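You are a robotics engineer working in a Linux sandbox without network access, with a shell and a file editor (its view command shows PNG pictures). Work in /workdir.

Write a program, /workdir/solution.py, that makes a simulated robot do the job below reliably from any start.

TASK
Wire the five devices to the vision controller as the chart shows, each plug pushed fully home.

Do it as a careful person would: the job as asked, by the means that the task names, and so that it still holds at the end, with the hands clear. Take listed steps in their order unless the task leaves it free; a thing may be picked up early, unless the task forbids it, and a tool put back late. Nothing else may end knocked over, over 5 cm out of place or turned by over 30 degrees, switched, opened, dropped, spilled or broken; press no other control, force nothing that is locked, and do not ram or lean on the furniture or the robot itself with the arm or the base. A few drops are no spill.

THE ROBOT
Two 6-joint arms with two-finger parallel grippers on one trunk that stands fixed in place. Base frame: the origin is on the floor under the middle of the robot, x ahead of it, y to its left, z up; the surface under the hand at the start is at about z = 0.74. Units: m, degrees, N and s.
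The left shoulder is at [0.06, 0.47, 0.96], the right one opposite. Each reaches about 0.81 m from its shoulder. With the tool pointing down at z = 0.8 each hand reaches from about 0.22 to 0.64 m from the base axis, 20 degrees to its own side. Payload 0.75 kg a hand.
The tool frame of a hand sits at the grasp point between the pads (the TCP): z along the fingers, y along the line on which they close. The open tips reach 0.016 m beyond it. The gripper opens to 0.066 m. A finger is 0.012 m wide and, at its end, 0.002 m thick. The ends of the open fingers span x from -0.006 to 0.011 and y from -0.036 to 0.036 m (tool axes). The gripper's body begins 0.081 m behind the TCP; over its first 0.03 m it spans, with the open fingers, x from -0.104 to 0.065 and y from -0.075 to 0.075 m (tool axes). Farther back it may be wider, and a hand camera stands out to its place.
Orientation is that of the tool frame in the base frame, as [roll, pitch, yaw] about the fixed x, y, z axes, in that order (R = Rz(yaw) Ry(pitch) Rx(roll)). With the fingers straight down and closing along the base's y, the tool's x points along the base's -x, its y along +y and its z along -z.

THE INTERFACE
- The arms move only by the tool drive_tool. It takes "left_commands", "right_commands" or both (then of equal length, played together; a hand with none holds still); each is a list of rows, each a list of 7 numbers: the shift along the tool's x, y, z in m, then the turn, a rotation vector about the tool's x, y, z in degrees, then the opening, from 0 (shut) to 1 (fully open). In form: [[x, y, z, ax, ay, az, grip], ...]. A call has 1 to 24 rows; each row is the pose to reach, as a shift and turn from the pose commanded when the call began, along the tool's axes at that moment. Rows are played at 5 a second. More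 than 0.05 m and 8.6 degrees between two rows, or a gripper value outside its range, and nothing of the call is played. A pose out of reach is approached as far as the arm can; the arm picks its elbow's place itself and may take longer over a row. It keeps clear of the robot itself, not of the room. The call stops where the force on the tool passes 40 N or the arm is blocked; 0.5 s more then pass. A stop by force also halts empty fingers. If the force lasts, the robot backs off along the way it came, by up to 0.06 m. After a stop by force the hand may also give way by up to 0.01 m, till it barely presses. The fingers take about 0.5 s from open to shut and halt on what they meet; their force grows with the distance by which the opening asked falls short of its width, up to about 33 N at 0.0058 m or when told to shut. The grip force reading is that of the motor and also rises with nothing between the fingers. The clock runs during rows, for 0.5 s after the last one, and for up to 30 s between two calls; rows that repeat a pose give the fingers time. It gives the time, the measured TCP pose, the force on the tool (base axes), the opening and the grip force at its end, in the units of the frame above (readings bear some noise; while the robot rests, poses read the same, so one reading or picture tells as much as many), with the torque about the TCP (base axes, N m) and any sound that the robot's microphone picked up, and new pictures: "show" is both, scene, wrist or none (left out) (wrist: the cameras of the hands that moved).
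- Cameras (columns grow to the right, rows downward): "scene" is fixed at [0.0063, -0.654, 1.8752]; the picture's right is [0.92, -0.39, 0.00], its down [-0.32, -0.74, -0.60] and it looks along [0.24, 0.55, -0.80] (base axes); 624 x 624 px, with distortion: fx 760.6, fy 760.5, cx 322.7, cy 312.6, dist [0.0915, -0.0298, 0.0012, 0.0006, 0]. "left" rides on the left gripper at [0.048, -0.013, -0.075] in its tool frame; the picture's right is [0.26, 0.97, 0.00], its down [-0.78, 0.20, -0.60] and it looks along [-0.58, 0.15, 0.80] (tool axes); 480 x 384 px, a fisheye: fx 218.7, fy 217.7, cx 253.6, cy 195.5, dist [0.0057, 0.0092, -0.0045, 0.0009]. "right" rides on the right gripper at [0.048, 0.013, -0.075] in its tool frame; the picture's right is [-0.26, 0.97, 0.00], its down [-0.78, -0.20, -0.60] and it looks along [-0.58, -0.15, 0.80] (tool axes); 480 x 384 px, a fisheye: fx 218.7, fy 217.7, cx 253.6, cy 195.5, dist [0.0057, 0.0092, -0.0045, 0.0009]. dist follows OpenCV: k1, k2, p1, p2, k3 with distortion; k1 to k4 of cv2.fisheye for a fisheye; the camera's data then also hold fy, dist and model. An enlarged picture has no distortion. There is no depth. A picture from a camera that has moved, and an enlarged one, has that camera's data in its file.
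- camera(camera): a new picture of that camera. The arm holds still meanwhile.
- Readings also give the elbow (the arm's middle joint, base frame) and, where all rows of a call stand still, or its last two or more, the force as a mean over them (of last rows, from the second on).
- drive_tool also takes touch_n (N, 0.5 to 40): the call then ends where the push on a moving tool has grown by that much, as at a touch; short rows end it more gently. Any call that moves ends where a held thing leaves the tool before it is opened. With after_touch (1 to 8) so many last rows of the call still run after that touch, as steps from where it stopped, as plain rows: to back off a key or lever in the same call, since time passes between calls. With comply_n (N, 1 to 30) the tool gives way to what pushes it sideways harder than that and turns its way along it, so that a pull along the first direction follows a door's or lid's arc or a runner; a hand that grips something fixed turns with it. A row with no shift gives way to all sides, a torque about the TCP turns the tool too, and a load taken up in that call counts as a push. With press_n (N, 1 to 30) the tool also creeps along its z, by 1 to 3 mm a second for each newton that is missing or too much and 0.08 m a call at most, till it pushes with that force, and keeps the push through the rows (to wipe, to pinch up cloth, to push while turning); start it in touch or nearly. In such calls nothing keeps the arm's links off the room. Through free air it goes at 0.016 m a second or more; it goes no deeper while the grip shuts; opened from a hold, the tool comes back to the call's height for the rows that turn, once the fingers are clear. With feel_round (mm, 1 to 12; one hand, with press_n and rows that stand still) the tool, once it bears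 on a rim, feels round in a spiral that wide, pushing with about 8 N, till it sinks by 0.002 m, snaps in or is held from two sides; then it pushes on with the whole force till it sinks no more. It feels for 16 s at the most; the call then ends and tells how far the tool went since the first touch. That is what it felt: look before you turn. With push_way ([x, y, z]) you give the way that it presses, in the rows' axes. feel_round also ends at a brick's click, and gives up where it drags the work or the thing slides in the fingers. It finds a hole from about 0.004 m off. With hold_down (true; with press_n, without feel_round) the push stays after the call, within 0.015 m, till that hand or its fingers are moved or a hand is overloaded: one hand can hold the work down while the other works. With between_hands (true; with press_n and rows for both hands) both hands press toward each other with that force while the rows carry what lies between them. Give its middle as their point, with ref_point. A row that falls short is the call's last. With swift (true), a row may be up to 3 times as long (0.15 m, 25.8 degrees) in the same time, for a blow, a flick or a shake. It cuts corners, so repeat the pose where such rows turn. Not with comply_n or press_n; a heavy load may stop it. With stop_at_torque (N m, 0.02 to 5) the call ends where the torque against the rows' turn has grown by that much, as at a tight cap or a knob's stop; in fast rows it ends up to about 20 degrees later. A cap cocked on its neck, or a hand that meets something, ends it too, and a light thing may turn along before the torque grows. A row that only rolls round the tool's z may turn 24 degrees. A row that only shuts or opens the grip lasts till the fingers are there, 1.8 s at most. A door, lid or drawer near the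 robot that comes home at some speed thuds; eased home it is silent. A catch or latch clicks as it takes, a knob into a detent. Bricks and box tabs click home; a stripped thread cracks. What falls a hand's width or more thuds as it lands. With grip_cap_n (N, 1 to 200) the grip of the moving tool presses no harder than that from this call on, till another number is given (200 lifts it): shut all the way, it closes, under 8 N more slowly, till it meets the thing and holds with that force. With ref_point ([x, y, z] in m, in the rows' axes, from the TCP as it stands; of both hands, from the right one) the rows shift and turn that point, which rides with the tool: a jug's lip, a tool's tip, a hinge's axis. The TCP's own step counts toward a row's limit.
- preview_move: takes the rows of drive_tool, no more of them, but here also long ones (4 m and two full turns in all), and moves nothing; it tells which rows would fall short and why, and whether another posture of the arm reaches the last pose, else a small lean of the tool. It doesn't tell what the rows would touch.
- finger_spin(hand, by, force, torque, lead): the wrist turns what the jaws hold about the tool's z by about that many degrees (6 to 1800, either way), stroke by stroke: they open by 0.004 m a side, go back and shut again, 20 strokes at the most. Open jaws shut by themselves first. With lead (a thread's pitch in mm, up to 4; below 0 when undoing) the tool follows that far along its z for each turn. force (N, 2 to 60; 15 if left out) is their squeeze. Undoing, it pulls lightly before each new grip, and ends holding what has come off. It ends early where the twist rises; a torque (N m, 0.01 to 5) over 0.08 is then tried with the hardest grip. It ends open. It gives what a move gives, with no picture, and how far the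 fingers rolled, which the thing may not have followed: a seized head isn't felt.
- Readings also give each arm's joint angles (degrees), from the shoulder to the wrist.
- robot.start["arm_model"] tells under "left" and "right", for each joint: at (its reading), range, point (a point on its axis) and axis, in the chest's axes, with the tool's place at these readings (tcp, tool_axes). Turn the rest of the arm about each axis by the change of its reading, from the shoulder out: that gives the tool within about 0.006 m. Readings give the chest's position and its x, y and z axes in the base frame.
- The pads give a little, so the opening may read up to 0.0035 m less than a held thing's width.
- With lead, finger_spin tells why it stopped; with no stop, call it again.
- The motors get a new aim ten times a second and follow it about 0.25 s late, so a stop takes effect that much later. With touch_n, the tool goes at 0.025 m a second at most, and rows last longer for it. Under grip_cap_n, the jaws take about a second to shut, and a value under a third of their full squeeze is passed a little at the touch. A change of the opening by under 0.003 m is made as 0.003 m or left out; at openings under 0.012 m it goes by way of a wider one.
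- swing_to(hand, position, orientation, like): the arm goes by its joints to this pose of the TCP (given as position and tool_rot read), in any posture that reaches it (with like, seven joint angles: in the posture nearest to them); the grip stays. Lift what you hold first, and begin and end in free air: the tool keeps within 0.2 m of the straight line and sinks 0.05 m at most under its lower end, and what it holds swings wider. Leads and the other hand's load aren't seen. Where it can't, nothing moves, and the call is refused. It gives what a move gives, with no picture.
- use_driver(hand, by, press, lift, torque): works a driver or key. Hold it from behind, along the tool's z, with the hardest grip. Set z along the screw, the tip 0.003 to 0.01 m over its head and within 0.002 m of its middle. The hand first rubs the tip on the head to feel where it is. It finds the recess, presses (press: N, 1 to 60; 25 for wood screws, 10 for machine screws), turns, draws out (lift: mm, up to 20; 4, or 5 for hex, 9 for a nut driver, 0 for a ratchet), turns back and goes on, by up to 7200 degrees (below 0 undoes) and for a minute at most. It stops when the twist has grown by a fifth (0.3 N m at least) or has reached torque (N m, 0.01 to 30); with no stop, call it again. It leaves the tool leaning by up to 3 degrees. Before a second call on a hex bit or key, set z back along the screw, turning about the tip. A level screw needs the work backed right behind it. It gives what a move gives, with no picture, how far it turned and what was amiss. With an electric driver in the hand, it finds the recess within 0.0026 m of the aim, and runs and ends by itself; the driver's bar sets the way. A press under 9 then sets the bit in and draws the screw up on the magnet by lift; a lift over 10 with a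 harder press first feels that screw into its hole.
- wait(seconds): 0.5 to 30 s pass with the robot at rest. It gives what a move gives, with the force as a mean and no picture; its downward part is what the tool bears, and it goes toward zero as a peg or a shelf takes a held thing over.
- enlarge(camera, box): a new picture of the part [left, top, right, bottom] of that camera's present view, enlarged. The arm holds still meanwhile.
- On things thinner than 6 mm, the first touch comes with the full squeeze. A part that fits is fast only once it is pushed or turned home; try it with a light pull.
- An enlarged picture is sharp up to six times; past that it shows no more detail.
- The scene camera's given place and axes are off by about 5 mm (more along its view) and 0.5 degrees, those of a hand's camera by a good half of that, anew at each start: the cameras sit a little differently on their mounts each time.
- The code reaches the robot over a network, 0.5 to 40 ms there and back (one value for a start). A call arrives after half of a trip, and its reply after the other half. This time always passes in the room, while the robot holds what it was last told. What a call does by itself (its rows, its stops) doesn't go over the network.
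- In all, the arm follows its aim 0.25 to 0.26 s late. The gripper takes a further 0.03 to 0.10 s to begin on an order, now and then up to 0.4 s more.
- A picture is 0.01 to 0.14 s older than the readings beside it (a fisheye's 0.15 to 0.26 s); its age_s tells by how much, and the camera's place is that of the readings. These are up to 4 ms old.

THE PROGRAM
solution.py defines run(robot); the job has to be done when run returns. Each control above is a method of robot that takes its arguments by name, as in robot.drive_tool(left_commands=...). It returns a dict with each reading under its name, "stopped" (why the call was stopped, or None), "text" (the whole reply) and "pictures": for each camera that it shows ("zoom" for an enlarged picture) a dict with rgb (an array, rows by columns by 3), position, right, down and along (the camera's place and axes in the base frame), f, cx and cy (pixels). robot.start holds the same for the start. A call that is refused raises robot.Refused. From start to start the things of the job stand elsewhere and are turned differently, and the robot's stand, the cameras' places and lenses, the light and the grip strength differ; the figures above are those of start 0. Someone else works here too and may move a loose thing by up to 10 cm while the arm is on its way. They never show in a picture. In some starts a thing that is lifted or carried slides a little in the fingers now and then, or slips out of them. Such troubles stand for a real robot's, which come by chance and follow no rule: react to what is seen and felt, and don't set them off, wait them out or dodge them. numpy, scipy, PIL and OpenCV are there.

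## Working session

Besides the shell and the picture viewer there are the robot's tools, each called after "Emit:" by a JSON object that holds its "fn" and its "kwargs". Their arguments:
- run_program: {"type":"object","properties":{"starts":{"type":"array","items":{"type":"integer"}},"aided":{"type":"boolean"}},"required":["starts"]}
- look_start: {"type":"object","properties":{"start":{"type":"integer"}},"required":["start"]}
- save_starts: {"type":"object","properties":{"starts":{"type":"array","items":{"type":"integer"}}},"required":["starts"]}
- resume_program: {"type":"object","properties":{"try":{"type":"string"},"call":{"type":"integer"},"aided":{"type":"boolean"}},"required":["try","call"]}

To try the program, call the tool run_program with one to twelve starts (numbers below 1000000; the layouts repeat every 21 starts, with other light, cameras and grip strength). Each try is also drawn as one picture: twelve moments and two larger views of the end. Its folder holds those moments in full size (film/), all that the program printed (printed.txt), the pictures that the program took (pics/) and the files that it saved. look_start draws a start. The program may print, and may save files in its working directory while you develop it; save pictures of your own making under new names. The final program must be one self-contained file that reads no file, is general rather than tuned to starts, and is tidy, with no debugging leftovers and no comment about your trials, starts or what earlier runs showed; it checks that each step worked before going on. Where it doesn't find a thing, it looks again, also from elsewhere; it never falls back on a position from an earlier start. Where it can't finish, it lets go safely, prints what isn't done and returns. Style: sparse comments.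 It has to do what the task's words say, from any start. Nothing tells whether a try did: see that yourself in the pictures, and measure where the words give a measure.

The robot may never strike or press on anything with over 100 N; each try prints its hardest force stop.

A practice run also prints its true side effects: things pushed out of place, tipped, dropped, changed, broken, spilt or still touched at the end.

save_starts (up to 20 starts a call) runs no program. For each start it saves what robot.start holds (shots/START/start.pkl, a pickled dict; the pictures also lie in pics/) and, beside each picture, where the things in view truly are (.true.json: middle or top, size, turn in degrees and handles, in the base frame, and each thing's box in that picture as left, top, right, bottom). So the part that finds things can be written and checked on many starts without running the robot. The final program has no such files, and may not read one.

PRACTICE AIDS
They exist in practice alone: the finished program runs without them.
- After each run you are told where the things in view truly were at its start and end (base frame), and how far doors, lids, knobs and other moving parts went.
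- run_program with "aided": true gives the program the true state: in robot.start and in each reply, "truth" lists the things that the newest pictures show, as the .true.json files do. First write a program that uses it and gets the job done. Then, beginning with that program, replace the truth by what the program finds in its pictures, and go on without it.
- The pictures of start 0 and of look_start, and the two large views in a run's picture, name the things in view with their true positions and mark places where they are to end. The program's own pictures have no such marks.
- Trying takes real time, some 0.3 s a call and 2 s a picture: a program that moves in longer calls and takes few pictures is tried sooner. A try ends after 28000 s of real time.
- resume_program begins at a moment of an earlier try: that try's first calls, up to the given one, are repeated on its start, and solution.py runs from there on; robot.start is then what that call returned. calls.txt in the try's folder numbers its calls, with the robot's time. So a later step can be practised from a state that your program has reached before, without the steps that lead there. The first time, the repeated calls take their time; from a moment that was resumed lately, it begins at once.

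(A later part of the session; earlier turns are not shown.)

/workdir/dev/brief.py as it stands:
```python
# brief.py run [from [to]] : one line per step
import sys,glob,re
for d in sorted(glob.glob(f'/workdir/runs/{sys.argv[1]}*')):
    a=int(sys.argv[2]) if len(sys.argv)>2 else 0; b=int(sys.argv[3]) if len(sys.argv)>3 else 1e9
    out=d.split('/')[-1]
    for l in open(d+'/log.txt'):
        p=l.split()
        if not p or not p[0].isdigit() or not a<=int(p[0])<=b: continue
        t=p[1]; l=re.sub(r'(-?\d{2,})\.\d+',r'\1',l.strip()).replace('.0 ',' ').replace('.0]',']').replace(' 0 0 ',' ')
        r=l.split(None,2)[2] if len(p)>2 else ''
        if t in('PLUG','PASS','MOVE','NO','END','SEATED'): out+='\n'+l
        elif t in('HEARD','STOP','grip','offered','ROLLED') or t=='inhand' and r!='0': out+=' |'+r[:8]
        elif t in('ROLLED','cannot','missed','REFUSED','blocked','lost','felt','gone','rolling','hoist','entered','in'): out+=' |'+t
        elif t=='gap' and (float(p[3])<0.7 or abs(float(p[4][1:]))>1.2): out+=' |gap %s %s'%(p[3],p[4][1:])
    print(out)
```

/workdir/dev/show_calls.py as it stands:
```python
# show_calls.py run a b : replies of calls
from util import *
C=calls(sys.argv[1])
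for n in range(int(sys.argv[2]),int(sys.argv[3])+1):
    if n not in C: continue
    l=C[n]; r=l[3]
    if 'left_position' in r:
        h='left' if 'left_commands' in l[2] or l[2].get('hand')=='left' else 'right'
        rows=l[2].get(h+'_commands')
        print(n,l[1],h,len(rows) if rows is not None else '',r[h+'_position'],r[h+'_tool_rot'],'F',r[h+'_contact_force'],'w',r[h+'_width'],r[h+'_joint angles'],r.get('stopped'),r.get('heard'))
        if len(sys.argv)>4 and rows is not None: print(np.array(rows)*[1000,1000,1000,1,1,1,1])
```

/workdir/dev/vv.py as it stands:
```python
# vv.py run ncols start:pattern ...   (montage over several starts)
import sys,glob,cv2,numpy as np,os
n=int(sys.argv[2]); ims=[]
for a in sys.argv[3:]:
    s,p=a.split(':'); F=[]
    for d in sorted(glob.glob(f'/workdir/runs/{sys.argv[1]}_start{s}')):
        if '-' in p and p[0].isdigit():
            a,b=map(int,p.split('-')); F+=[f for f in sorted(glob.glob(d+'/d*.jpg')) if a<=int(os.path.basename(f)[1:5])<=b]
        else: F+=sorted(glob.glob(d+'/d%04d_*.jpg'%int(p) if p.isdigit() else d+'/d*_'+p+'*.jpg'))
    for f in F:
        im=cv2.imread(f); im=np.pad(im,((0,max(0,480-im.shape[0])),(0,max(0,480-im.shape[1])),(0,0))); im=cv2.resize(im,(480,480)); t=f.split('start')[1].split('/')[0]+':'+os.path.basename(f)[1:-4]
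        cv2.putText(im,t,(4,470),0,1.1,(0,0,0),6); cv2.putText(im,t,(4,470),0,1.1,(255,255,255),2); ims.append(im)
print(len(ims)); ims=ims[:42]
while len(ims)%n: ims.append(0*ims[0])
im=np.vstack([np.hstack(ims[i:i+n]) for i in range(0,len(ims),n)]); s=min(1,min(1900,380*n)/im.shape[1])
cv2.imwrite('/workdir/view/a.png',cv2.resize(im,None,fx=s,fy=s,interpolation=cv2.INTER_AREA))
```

```bash
cd /workdir; python3 dev/brief.py 027_start32; grep -n "gap\|HEARD" runs/027_start32/log.txt | tail -32 | cut -c1-120
```

```text
027_start32
40 MOVE white left -0.195 [411 106 -50] (0.016, 0) [10 0] to [330 -75 -81] |16
55 PLUG white right -0.195 [331 -76 -80] (0.016, 0) [25 0 -0 0] |17 |snap
86 PLUG white right -0.066 [500 90 10] (0.021, 0) [40 10 -0 0] |cannot
92 MOVE white left -0.066 [499 90 8.6] (0.016, 0) [30 0] to [418 -104 -51] |16
107 MOVE white right -0.066 [435 -126 -70] (0.016, 0) [20 0] to [420 -225 -89] |16
122 PLUG white right -0.066 [422 -222 -80] (0.016, 0) [30 0 -0 0] |16 |missed |felt |snap
162 MOVE red right 0.28 [444 -124 110] (0.016, 0) [20 0] to [285 60 151] |11
178 PLUG red left 0.28 [290 64 140] (0.016, 0) [20 0] |11 |snap
210 PLUG red right 0.022 [446 -150 -80] (0.016, 0) [30 10 15 0] |11 |snap
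239 PLUG blue right -0.11 [253 -90 -150] (0.016, 0) [30 0 -0 0] |19 |snap |felt
273 PLUG blue right -0.33 [197 -7.4 170] (0.016, 0) [20 0 -0 0] |20 |felt |snap
306 PLUG yellow left -0.022 [357 -2 -80] (0.016, 0) [25 0 -15 0] |11 |snap
336 MOVE yellow left 0.188 [471 -2.2 -30] (0.016, 0) [30 0] to [405 195 36] |11
351 PLUG yellow left 0.188 [404 198 40] (0.016, 0) [25 0] |11 |snap
381 MOVE green right 0.375 [217 -178 105] tow 0.075 [0 20] to [270 -240 117] |0
395 MOVE green right 0.375 [218 -199 104] tow 0.095 [0 20] to [315 -390 112] |3.2
411 MOVE green right 0.066 [287 -238 120] (0.016, 0) [30 0] to [345 90 76] |13
427 MOVE green right 0.375 [192 -254 170] (0.016, 0) [20 0] to [300 105 71] |13
444 PLUG green left 0.375 [296 103 80] (0.016, 0) [20 0] |13 |snap
478 MOVE green left 0.066 [294 48 -29] tow 0.065 [10 0] to [360 180 -79] |2.7
494 MOVE green left 0.066 [388 78 -80] (0.037, 0.0) [10 0] to [345 75 -93] |6
509 PLUG green left 0.066 [348 72 -90] (0.016, 0) [30 0] |13 |snap |gap 0.689 -0.8 |gap 0.633 -0.2 |gap 0.803 -1.4 |gap 0.686 0.6
623 SEATED 10 {'green': 0, 'red': 0, 'yellow': 0, 'white': 0, 'blue': 0}
625 END real 3.06e+03 cpu 188
198:202 HEARD snap
201:206 gap 4 0.845 [-1.0 0.3 0.3 -0.0 1.0 -3.8]
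227:231 HEARD snap
230:235 gap 24 0.891 [-0.4 -0.3 0.2 -0.1 0.9 3.7]
257:263 HEARD snap
262:269 gap 8 0.788 [-0.5 -0.2 0.2 1.6 2.2 2.6]
290:298 HEARD snap
293:302 gap 5 0.976 [-1.0 -0.2 -0.2 0.3 -0.9 2.5]
320:328 HEARD snap
323:332 gap 18 0.968 [-0.0 0.2 0.2 0.1 -0.7 -1.2]
367:373 HEARD snap
370:377 gap 6 0.975 [0.1 -0.1 0.3 -0.1 -0.5 -0.6]
466:470 HEARD snap
469:474 gap 6 0.804 [0.7 0.2 -0.0 -0.9 -0.4 -0.2]
521:532 HEARD snap
524:536 gap 20 0.949 [-0.3 0.2 0.1 -2.1 0.9 -2.2]
525:540 gap 6 0.923 [-1.1 -0.2 -0.2 0.2 -0.2 2.2]
530:550 gap 5 0.867 [-0.0 -0.0 -0.1 0.7 0.1 0.5]
531:552 gap 5 0.981 [-0.5 -0.0 -0.0 0.8 -0.2 -1.2]
532:554 gap 4 0.86 [-1.2 -0.3 -0.0 -0.1 2.1 2.2]
537:564 gap 8 0.689 [-0.8 -0.3 -0.1 -0.0 -0.9 2.3]
538:566 gap 9 0.769 [-0.7 0.2 0.1 0.5 3.5 0.5]
543:576 gap 16 0.72 [-1.2 0.3 0.1 1.3 1.4 -1.8]
549:587 gap 13 0.633 [-0.2 -0.1 -0.0 1.7 0.9 1.7]
550:589 gap 14 0.998 [-0.2 0.1 0.2 -0.1 -1.2 -0.4]
551:593 gap 11 0.803 [-1.4 0.0 0.2 0.2 -1.7 -0.9]
556:603 gap 21 0.877 [-0.2 0.2 0.2 0.1 1.0 -2.9]
557:605 gap 17 0.964 [-0.2 0.2 0.1 -1.8 1.0 -2.0]
558:607 gap 5 0.992 [-0.2 -0.2 0.4 0.0 -1.0 -0.2]
559:609 gap 5 0.857 [-0.8 0.1 0.1 0.3 -0.7 -1.6]
564:619 gap 4 0.865 [0.4 0.1 0.1 -0.0 0.1 -1.9]
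565:621 gap 4 0.686 [0.6 0.0 -0.1 -0.9 -0.7 0.2]
```

```bash
cd /workdir && python3 dev/brief.py 027_start38 | cut -c1-200
```

```text
027_start38
40 PLUG white right -0.195 [363 0.4 -80] (0.016, 0) [15 10 -0 0] |17 |felt |snap
69 MOVE white right -0.066 [475 -90 -92] tow 0.085 [0 0] to [330 -105 -37] |2.7
85 PLUG white right -0.066 [443 -159 -20] (0.021, 0) [30 0 -0 0] |-77
91 PLUG white right -0.066 [447 -157 -12] (0.023, 0.004) [30 0 -0 -77] |10 |90 |0.4 0.44 |0.402 0.
119 MOVE white right -0.066 [434 -152 30] (0.016, 0) [20 0] to [420 -195 -1.4] |-16
125 MOVE white right -0.066 [435 -153 28] (0.016, 0) [20 0] to [420 -197 -2.8]
137 PLUG white right -0.066 [424 -146 40] (0.021, 0) [20 0 -0 0] |blocked
143 MOVE white right -0.066 [425 -146 37] (0.023, 0.004) [10 0] to [360 -118 78] |7.2
156 MOVE white right -0.066 [364 -175 35] cord 0.015 [10 0] to [324 -158 50] |3
173 MOVE white right -0.066 [341 -164 -160] (0.016, 0) [20 0] to [360 -375 -92] |16
192 PLUG white right -0.066 [342 -313 150] (0.016, 0) [30 0 -0 0] |gone
200 PLUG white right -0.066 [343 -314 150] (0.016, 0.004) [30 0 -0 0] |gone
208 PLUG white right -0.066 [393 -350 -40] (0.021, 0) [30 0 -0 0] |gone
214 PLUG red right 0.022 [478 -114 110] (0.016, 0) [30 -30 15 0] |9.3
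229 MOVE red right 0.28 [448 -112 110] (0.016, 0) [10 0] to [300 60 153] |11
244 PLUG red left 0.28 [304 61 160] (0.016, 0) [20 0] |11 |snap
275 PLUG red right 0.022 [510 -114 -40] (0.021, 0) [30 10 15 0] |11 |felt |missed |snap
321 PLUG blue right -0.11 [315 -46 110] (0.016, 0) [30 0 -0 0] |19 |felt |missed |snap
366 MOVE blue right -0.33 [399 -361 -101] tow 0.085 [10 0] to [360 15 93] |gone |blocked
382 MOVE blue right -0.33 [376 -243 110] (0.016, 0) [30 0] to [375 -105 110] |-18
389 MOVE blue right -0.33 [389 -389 -113] tow 0.115 [10 0] to [345 45 96] |0
404 MOVE blue right -0.33 [372 -233 110] (0.037, 0.0) [10 0] to [375 -105 110] |-28
410 MOVE blue right -0.33 [373 -232 98] (0.016, 0.004) [10 0] to [376 -103 99] |22 |-27
427 PLUG blue right -0.33 [390 -103 70] (0.016, 0) [20 0 -0 0] |72
433 PASS blue left -0.33 [387 -103 73] (0.003, 0) [-30 -20 72 20] |10 |90 |0.935 0. |0.998 0. |19 [-0.2 |snap |felt
476 PLUG yellow right -0.022 [328 -77 90] (0.016, 0) [30 0 -0 0] |11 |snap
512 MOVE yellow right 0.188 [305 -50 140] (0.016, 0) [20 0] to [315 75 123] |11
533 PLUG yellow left 0.188 [332 40 100] (0.016, 0) [15 0] |11 |felt |snap
568 MOVE green right 0.375 [231 -74 130] (0.016, 0.004) [10 0] to [300 90 82]
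580 MOVE green right 0.375 [230 -73 130] (0.003, 0) [30 0] to [315 90 79] |13
596 PLUG green left 0.375 [218 -52 170] (0.016, 0) [20 0] |13 |snap
629 MOVE green left 0.066 [349 155 130] (0.016, 0.004) [0 10] to [375 210 97] |left sto
645 MOVE green left 0.066 [348 154 130] (0.023, 0.004) [0 10] to [375 210 97] |14
661 PLUG green left 0.066 [371 212 110] (0.016, 0) [30 0] |89
667 PLUG green left 0.066 [371 212 111] (0.023, 0.004) [30 89] |13 |snap
699 PLUG white right -0.066 [374 -0.9 140] (0.016, 0) [30 0 -0 0] |gone
705 PLUG white right -0.066 [373 -0.9 140] (0.021, 0) [30 0 -0 0] |gone
714 PLUG white right -0.066 [366 0 152] (0.016, 0) [25 0 -0 0] |gone
725 PLUG white right -0.066 [408 5.7 0] (0.016, 0) [30 0 -0 0] |gone
737 MOVE white left -0.066 [176 707 180] (0.016, 0) [30 0] to [330 -105 -73] |gone
751 NO PLAN
761 NO PLAN
771 PLUG white right -0.066 [445 -276 110] (0.016, 0) [20 0 -0 0] |gone
783 PLUG white right -0.066 [422 -179 130] (0.016, 0) [20 0 -0 0] |gone
795 NO PLAN
805 NO PLAN
815 NO PLAN |gap 0.917 -2.6 |pop |gap 0.196 -2.1 |gap 0.211 -2.0 |gap 0.225 -2.3
881 SEATED 8 {'green': 0, 'red': 0, 'yellow': 0, 'white': 24, 'blue': 0}
883 END real 3.87e+03 cpu 280
```

```bash
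cd /workdir && awk '$1>=122 && $1<=160 || $1>=555 && $1<=567' runs/027_start32/log.txt | cut -c1-150; python3 dev/vv.py 027 4 32:150-160 32:562-566 32:552-554
```

```text
122 ends white 0.91 (True, '[422.4 -222.4 -80.0]', 38)
122 errands (-0.066, 0.0) 0.1p 0.7p 4.6p
122 PLUG white right -0.066 [422.4 -222.4 -80.0] (0.016, 0) [30.0 0.0 -0.0 0.0]
124 lying [0.62, 0.43] 0.64 [421.0 -224.7 741.9 0.7 10.2 -76.8]
124 hindrance 0.016 0
126 lying [0.61, 0.22] 0.607 [421.5 -228.7 739.9 6.5 9.6 -73.8]
127 down [-1.0 0.4 1.6] [1.2 3.0 8.5]
128 grip 16.8
128 inhand 0
131 face 5 [2.1 -0.9 1.5]
131 held 0.66 [-8.2 0.1 2.9 1.1 1.4 -0.5]
132 near [-13.8 -0.6 0.3 -0.1 0.0 0.0] F [-3.1 -3.7 2.3] w 16.8
133 face 6 [-1.4 0.3 -0.6]
133 held 0.824 [-0.4 -0.1 0.0 -0.2 0.5 -0.5]
134 at [-4.8 0.6 -0.3 0.1 0.1 -0.1] F [-3.3 -6.2 2.3] w 16.8
135 face 6 [-0.0 0.3 -0.1]
135 held 0.866 [-0.1 -0.1 0.0 -0.3 0.1 -0.2]
136 at [-3.2 -1.3 -0.7 -0.0 -0.1 0.1] F [-4.0 -5.4 2.0] w 16.8
137 at [-2.8 -0.9 0.5 -0.1 -0.0 -0.0] F [-4.2 -6.0 2.5] w 16.8
138 at [-1.5 0.5 -0.5 -0.0 0.3 0.1] F [-3.3 -5.2 2.6] w 16.8
139 at [-4.3 0.3 -0.6 0.1 -0.5 -0.0] F [-3.6 -5.7 2.0] w 16.8
140 touch [-0.6 1.9 -1.1 0.2 0.1 -0.1] F [-4.7 -6.2 2.5] w 16.8
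141 touch [-0.6 3.9 -2.1 0.1 0.4 0.4] F [-8.9 -7.9 2.8] w 16.8
142 touch [-0.6 4.2 -2.4 -0.1 0.5 0.3] F [-12.8 -6.4 3.6] w 16.8
143 face 5 [0.2 0.4 0.3]
143 held 0.824 [-0.1 -0.0 0.0 -0.1 0.0 -0.1]
143 missed [-0.1 4.8 -2.3 -0.2 0.5 0.4] F [-12.8 -6.4 3.6] w 16.8
145 near [-12.0 0.1 0.9 -0.0 0.1 0.0] F [-3.1 -5.4 2.5] w 16.8
146 face 6 [-0.2 -0.7 0.0]
146 held 0.833 [-0.0 -0.0 -0.0 -0.1 0.1 0.0]
147 at [-5.9 -0.1 0.1 0.2 0.2 -0.2] F [-4.7 -5.2 1.4] w 16.8
148 face 6 [0.3 -0.1 -0.4]
148 held 0.883 [0.0 -0.0 0.0 0.0 -0.1 -0.1]
149 touch [-0.6 0.5 -0.3 0.0 0.0 0.1] F [-7.1 -8.7 4.0] w 16.8
150 touch [-0.5 0.3 -0.4 -0.3 0.5 0.0] F [-10.6 -10.0 3.6] w 16.8
151 touch [-0.4 0.1 -0.5 -0.3 0.6 0.0] F [-15.1 -11.3 6.5] w 16.8
152 felt [4.0 -1.4 -0.5 -0.7 2.0 0.5] F [-16.0 -5.9 1.4] w 16.8
153 anchored [3.9 -0.9 -0.4 -0.7 2.0 0.4] F [-5.9 -5.5 1.7] w 16.8
154 HEARD snap
154 push 6 [7.3 -1.1 -0.5 0.0 0.5 -0.4] [-12.0 -3.9 2.7]
155 relax [7.5 -1.0 -0.4] [-5.0 -0.6 0.0]
158 gap 20 0.979 [-0.8 -0.3 0.1 1.9 1.6 4.2]
158 CHECKPOINT red
558 push 6 [8.1 0.9 -1.2 -0.2 0.3 0.2] [-3.8 3.8 -2.7]
559 push 10 [8.5 0.5 -1.0 -0.1 0.3 0.3] [-6.6 5.5 -4.7]
560 push 13 [9.1 -0.3 -1.0 0.1 0.2 -0.2] [-13.5 1.5 0.3]
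561 relax [9.1 0.1 -1.1] [-4.7 3.4 1.6]
564 gap 8 0.689 [-0.8 -0.3 -0.1 -0.0 -0.9 2.3]
566 gap 9 0.769 [-0.7 0.2 0.1 0.5 3.5 0.5]
5
```

View /workdir/view/a.png

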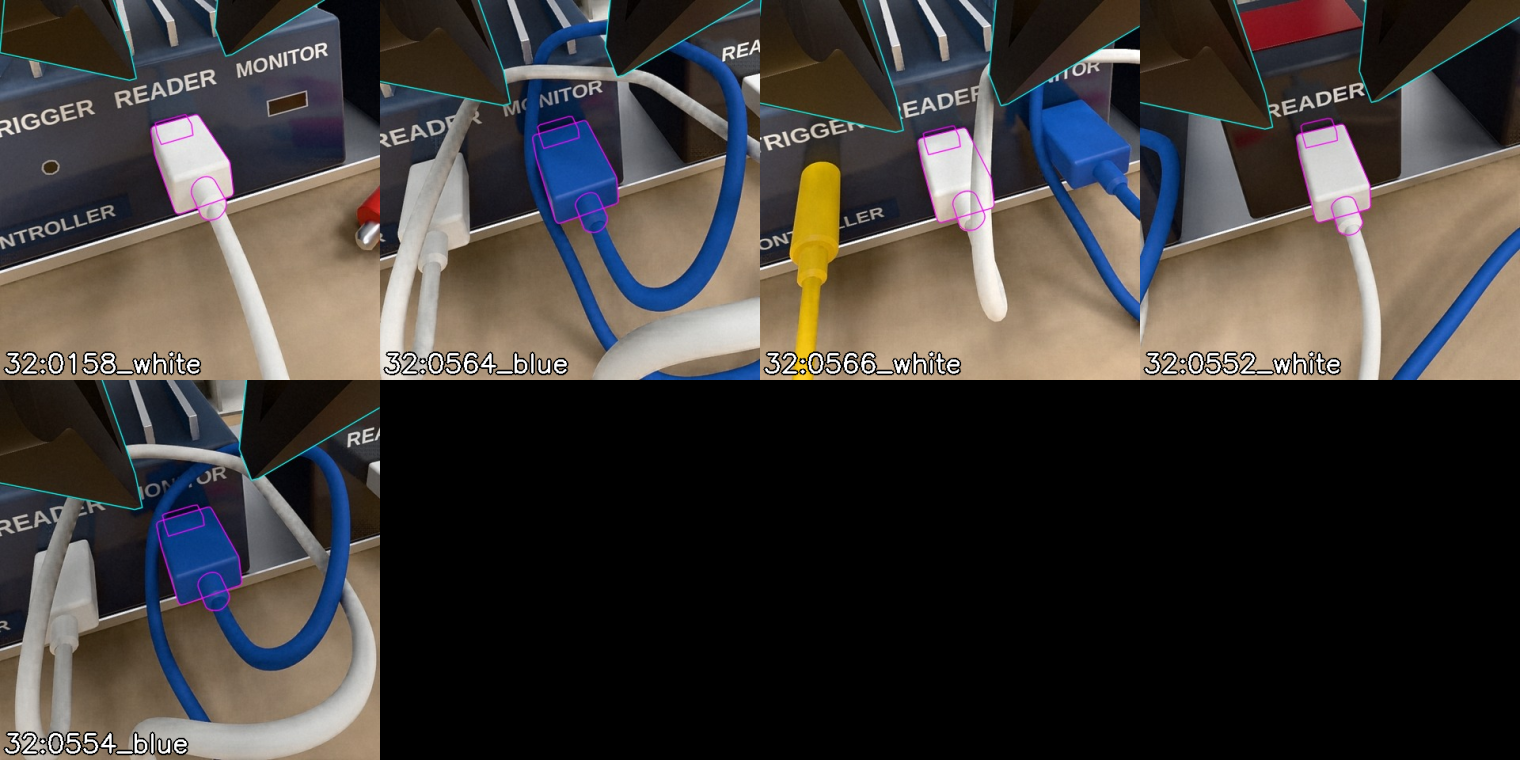

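```bash
cd /workdir && awk '$1>=566 && $1<=625' runs/027_start32/log.txt | cut -c1-150; python3 dev/vv.py 027 4 32:570-605; cd dev; python3 show_calls.py 027_start32 565 592 | cut -c1-220
```

```text
566 gap 9 0.769 [-0.7 0.2 0.1 0.5 3.5 0.5]
570 push 6 [7.6 -1.5 -2.7 -0.7 0.7 -0.2] [-16.5 -9.9 4.3]
571 push 10 [7.8 -1.8 -2.5 -0.6 0.7 -0.1] [-9.8 3.7 -2.5]
572 push 13 [8.0 -2.2 -2.4 -0.6 0.7 -0.2] [-11.7 6.2 -4.8]
573 relax [7.7 -1.4 -2.2] [-4.8 2.5 -2.2]
576 gap 16 0.72 [-1.2 0.3 0.1 1.3 1.4 -1.8]
580 push 6 [7.8 -0.9 -0.2 -0.3 0.7 -0.1] [-14.0 -7.6 0.9]
581 push 10 [8.8 -0.7 -0.6 0.0 0.4 -0.4] [-13.8 -1.5 6.7]
582 push 13 [8.8 -1.0 -0.4 -0.0 0.5 -0.2] [-16.8 -1.3 0.4]
583 push 16 [8.8 -1.1 -0.6 0.0 0.6 -0.2] [-24.0 -6.6 3.3]
584 relax [8.8 -0.3 -0.4] [-6.2 0.7 -0.9]
587 gap 13 0.633 [-0.2 -0.1 -0.0 1.7 0.9 1.7]
589 gap 14 0.998 [-0.2 0.1 0.2 -0.1 -1.2 -0.4]
593 gap 11 0.803 [-1.4 0.0 0.2 0.2 -1.7 -0.9]
597 push 6 [9.1 0.9 -1.1 0.5 0.3 0.3] [-15.2 9.0 3.3]
598 push 10 [9.4 1.6 -0.9 0.3 0.3 0.2] [-10.4 -4.5 -1.6]
599 push 13 [9.5 2.0 -1.2 0.5 0.6 0.4] [-25.8 12.3 6.6]
600 relax [9.1 1.3 -0.9] [-5.0 -1.1 -2.3]
603 gap 21 0.877 [-0.2 0.2 0.2 0.1 1.0 -2.9]
605 gap 17 0.964 [-0.2 0.2 0.1 -1.8 1.0 -2.0]
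607 gap 5 0.992 [-0.2 -0.2 0.4 0.0 -1.0 -0.2]
609 gap 5 0.857 [-0.8 0.1 0.1 0.3 -0.7 -1.6]
613 push 6 [8.5 0.1 -2.2 0.1 0.6 0.1] [-17.9 4.6 4.1]
614 push 10 [8.6 0.4 -1.8 0.1 0.6 0.5] [-11.2 -1.2 -6.9]
615 push 13 [8.7 0.6 -1.6 0.2 0.5 0.3] [-13.7 -2.1 -6.2]
616 relax [8.6 0.1 -1.9] [-2.3 -1.6 1.2]
619 gap 4 0.865 [0.4 0.1 0.1 -0.0 0.1 -1.9]
621 gap 4 0.686 [0.6 0.0 -0.1 -0.9 -0.7 0.2]
623 SEATED 10 {'green': 0, 'red': 0, 'yellow': 0, 'white': 0, 'blue': 0}
623 CHECKPOINT end
625 END real 3.06e+03 cpu 188
6
565 drive_tool right 3 [0.4793, -0.0504, 0.8388] [-178.5, 32.5, -174.2] F [-4.7, -7.2, 1.4] w 0.0265 [53.0, 43.2, 0.0, 72.6, -34.1, 47.3, 67.4] None None
567 drive_tool right 3 [0.489, -0.0485, 0.8192] [-178.7, 32.3, -174.8] F [-5.9, -5.9, 1.9] w 0.0265 [52.3, 46.5, 0.0, 70.3, -34.3, 46.3, 67.8] None None
568 drive_tool right 4 [0.4897, -0.0506, 0.8026] [-178.3, 32.5, -174.8] F [-0.3, 0.3, 3.2] w 0.0265 [52.2, 48.2, 0.0, 70.7, -35.8, 44.9, 69.7] None None
569 drive_tool right 3 [0.4888, -0.0507, 0.8] [-178.3, 32.5, -174.7] F [-0.9, 0.6, 3.8] w 0.0189 [52.2, 48.3, 0.0, 71.0, -36.0, 44.5, 69.9] None None
570 drive_tool right 4 [0.4893, -0.0511, 0.8002] [-177.7, 31.8, -174.5] F [-16.5, -9.9, 4.3] w 0.0189 [52.1, 48.6, 0.0, 70.0, -34.9, 45.7, 68.6] None None
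571 drive_tool right 4 [0.4895, -0.0514, 0.8004] [-177.8, 31.8, -174.5] F [-9.8, 3.7, -2.5] w 0.0189 [52.1, 48.6, 0.0, 70.1, -35.0, 45.6, 68.6] None None
572 drive_tool right 3 [0.4897, -0.0518, 0.8005] [-177.7, 31.8, -174.5] F [-11.7, 6.2, -4.8] w 0.0189 [52.1, 48.5, 0.0, 70.2, -35.0, 45.6, 68.6] None None
573 drive_tool right 5 [0.4894, -0.051, 0.8007] [-177.9, 31.8, -174.7] F [-4.8, 2.5, -2.2] w 0.0189 [52.1, 48.6, 0.0, 70.0, -34.8, 45.6, 68.6] None None
574 drive_tool right 2 [0.4938, -0.0552, 0.8008] [-177.9, 31.9, -175.2] F [-2.7, 0.8, -1.3] w 0.0279 [51.5, 48.5, 0.0, 70.0, -34.9, 45.6, 68.6] None None
575 drive_tool right 4 [0.4879, -0.0563, 0.8422] [-177.7, 32.0, -175.3] F [5.9, 8.0, -3.1] w 0.0279 [52.1, 43.8, 0.0, 70.6, -33.2, 49.5, 66.4] None None
577 drive_tool right 4 [0.4895, -0.0518, 0.8164] [-178.1, 32.2, -174.6] F [-1.3, -1.2, 2.8] w 0.0279 [52.1, 46.6, 0.0, 70.6, -34.5, 46.3, 67.8] None None
578 drive_tool right 4 [0.4895, -0.0501, 0.8006] [-178.7, 32.3, -174.6] F [1.6, 0.3, 2.0] w 0.0279 [52.1, 48.2, 0.0, 71.0, -35.4, 44.2, 69.3] None None
579 drive_tool right 3 [0.4895, -0.0503, 0.8003] [-178.7, 32.3, -174.6] F [-1.0, 0.4, 4.9] w 0.017 [52.1, 48.2, 0.0, 71.0, -35.4, 44.1, 69.3] None None
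580 drive_tool right 4 [0.4899, -0.0511, 0.8007] [-178.2, 31.6, -174.4] F [-14.0, -7.6, 0.9] w 0.0168 [51.9, 48.5, 0.0, 70.1, -34.4, 45.2, 67.9] None None
581 drive_tool right 3 [0.4908, -0.0508, 0.8002] [-178.6, 31.9, -174.9] F [-13.8, -1.5, 6.7] w 0.0168 [51.9, 48.5, 0.0, 70.3, -34.7, 44.7, 68.6] None None
582 drive_tool right 3 [0.4908, -0.0512, 0.8004] [-178.5, 31.8, -174.7] F [-16.8, -1.3, 0.4] w 0.0168 [51.8, 48.4, 0.0, 70.3, -34.5, 44.8, 68.2] None None
583 drive_tool right 2 [0.4909, -0.0513, 0.8003] [-178.6, 31.7, -174.7] F [-24.0, -6.6, 3.3] w 0.0168 [51.8, 48.4, 0.0, 70.3, -34.4, 44.8, 68.1] None None
584 drive_tool right 5 [0.4909, -0.0505, 0.8005] [-178.6, 31.6, -174.8] F [-6.2, 0.7, -0.9] w 0.0168 [51.8, 48.5, 0.0, 70.0, -34.2, 44.9, 68.1] None None
585 drive_tool right 2 [0.4959, -0.0552, 0.8007] [-178.6, 31.7, -175.2] F [-0.7, 3.0, -2.5] w 0.0272 [51.1, 48.5, 0.0, 70.0, -34.2, 44.8, 67.8] None None
586 drive_tool right 4 [0.489, -0.055, 0.8436] [-178.3, 31.8, -175.2] F [5.3, 7.6, -3.5] w 0.0269 [51.8, 43.6, 0.0, 70.5, -32.4, 49.1, 65.4] None None
588 drive_tool right 3 [0.4814, -0.0073, 0.8413] [-178.6, 32.7, -175.0] F [-6.4, -9.2, 0.1] w 0.0219 [55.6, 50.8, 0.0, 57.4, -31.7, 55.2, 65.6] None None
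590 drive_tool right 11 [0.3354, -0.2216, 1.1728] [-178.6, 2.7, -163.3] F [4.2, 3.4, 3.9] w 0.0219 [43.4, 5.7, 0.0, 60.8, -2.7, 111.7, 25.7] None None
591 drive_tool right 1 [0.3345, -0.2224, 1.1728] [-178.5, 2.5, -163.3] F [2.9, 1.7, 1.1] w 0.0 [43.4, 5.7, 0.0, 60.8, -2.7, 111.9, 25.7] None None
592 drive_tool left 13 [0.4764, 0.0138, 0.8259] [-178.4, 28.9, 179.0] F [-4.3, 5.5, 2.3] w 0.0219 [54.5, 50.6, 0.0, 59.6, -27.5, 53.7, 66.4] None None
```

View /workdir/view/a.png

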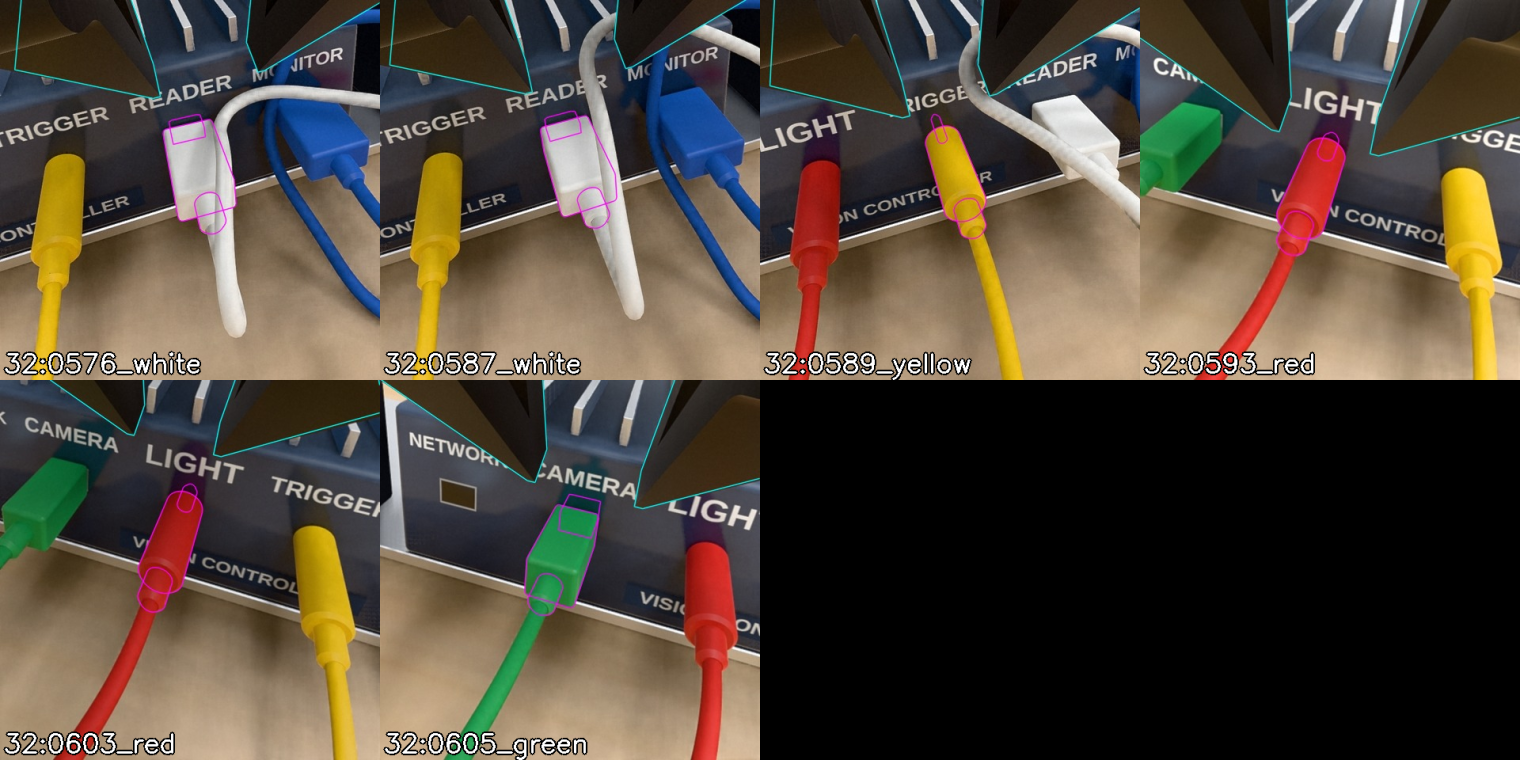

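```bash
cd /workdir && ls runs/027_start32/pics | sort -n | tail -6; python3 - <<'E'
import cv2,glob,os,numpy as np
F=sorted(glob.glob('runs/027_start32/pics/*.png'),key=lambda f:int(os.path.basename(f).split('_')[0]))
ims=[cv2.imread(f)[::-1,::-1] for f in (F[-1],F[-9],F[-10],F[-11])]
print([i.shape for i in ims],F[-1],F[-9])
a=cv2.resize(ims[0][0:200,60:300],None,fx=3,fy=3,interpolation=cv2.INTER_CUBIC)
out=np.zeros((1200,1320,3),np.uint8); out[:600,:720]=a
out[:600,720:]=cv2.resize(ims[1],(600,600)); out[600:,:600]=cv2.resize(ims[2],(600,600)); out[600:,600:1200]=cv2.resize(ims[3],(600,600))
cv2.imwrite('view/a.png',out)
E
```

```text
675_zoom.json
675_zoom.png
678_zoom.json
678_zoom.png
679_zoom.json
679_zoom.png
[(480, 480, 3), (480, 480, 3), (480, 480, 3), (480, 480, 3)] runs/027_start32/pics/679_zoom.png runs/027_start32/pics/646_zoom.png
```

View /workdir/view/a.png

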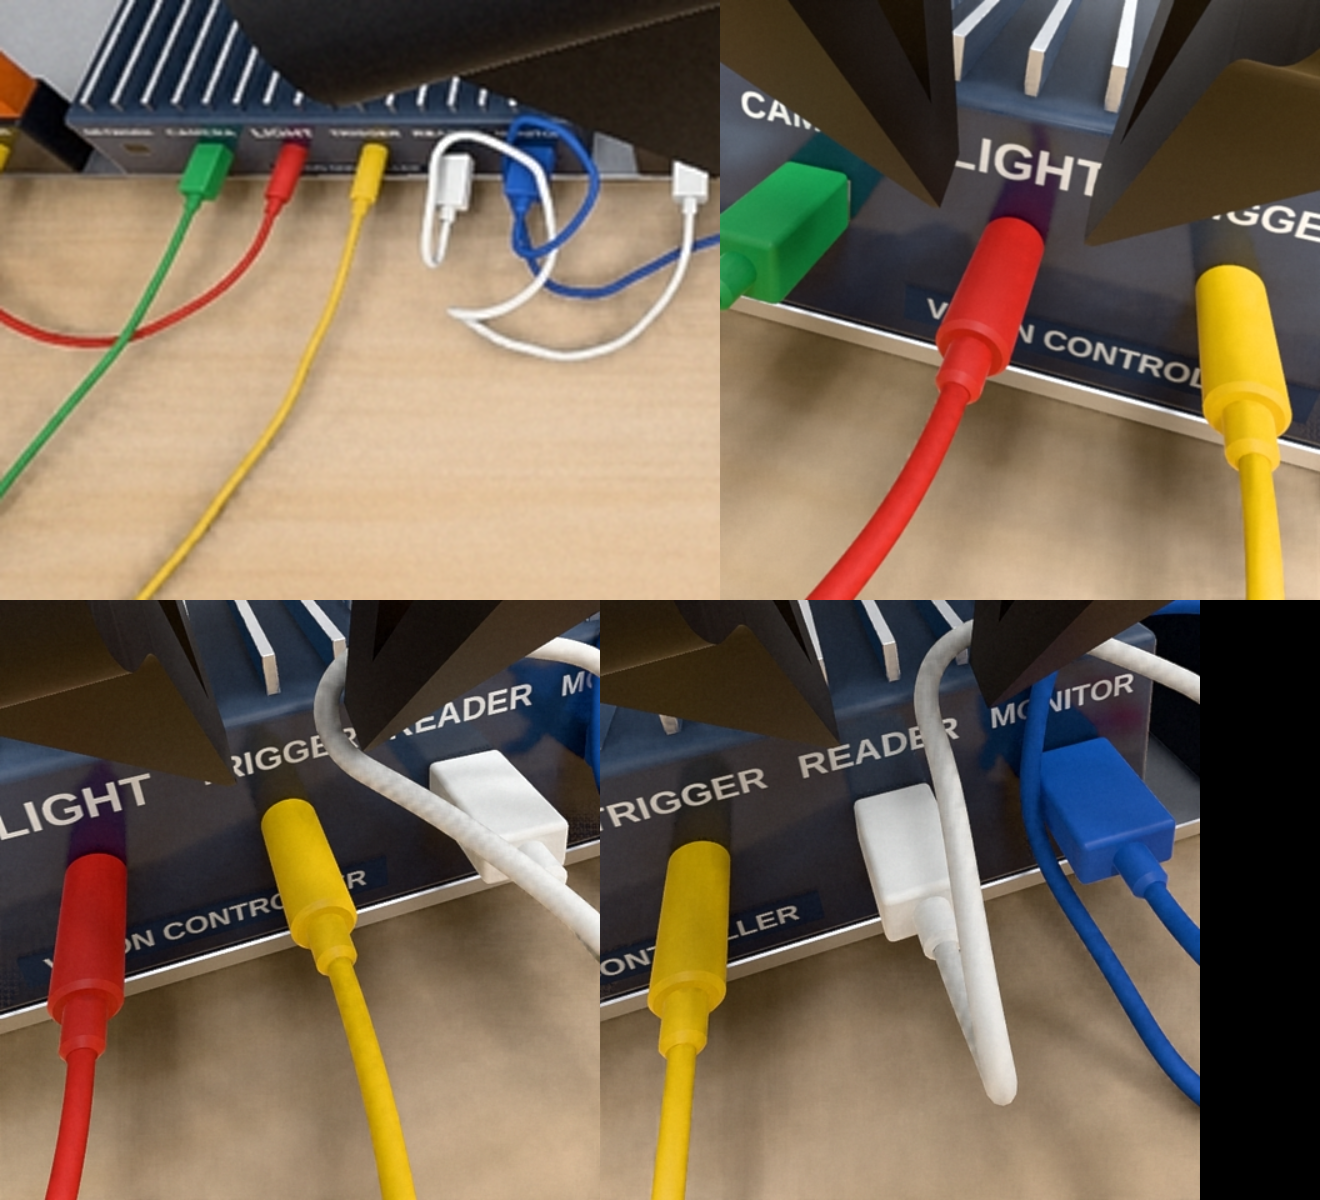

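```bash
cd /workdir; ls; wc -l src/*.py; ls runs 2>/dev/null | tail -30
```

```text
build.py
dev
pics
runs
shots
solution.py
src
start0
view
   159 src/10_geometry.py
    24 src/20_glyphs.py
   160 src/21_face.py
   197 src/30_plugs.py
    50 src/40_space.py
   178 src/50_arm.py
   169 src/60_cell.py
   174 src/65_table.py
   428 src/70_plugging.py
    96 src/75_handover.py
   420 src/80_job.py
  2055 total
020_start8
021_start0
021_start11
021_start14
021_start15
021_start16
021_start17
021_start18
021_start19
021_start2
021_start4
021_start7
021_start8
022_start17
023_start11
024_start18
025_start7
026_start11
027_start22
027_start24
027_start26
027_start28
027_start29
027_start31
027_start32
027_start34
027_start37
027_start38
027_start39
027_start40
```

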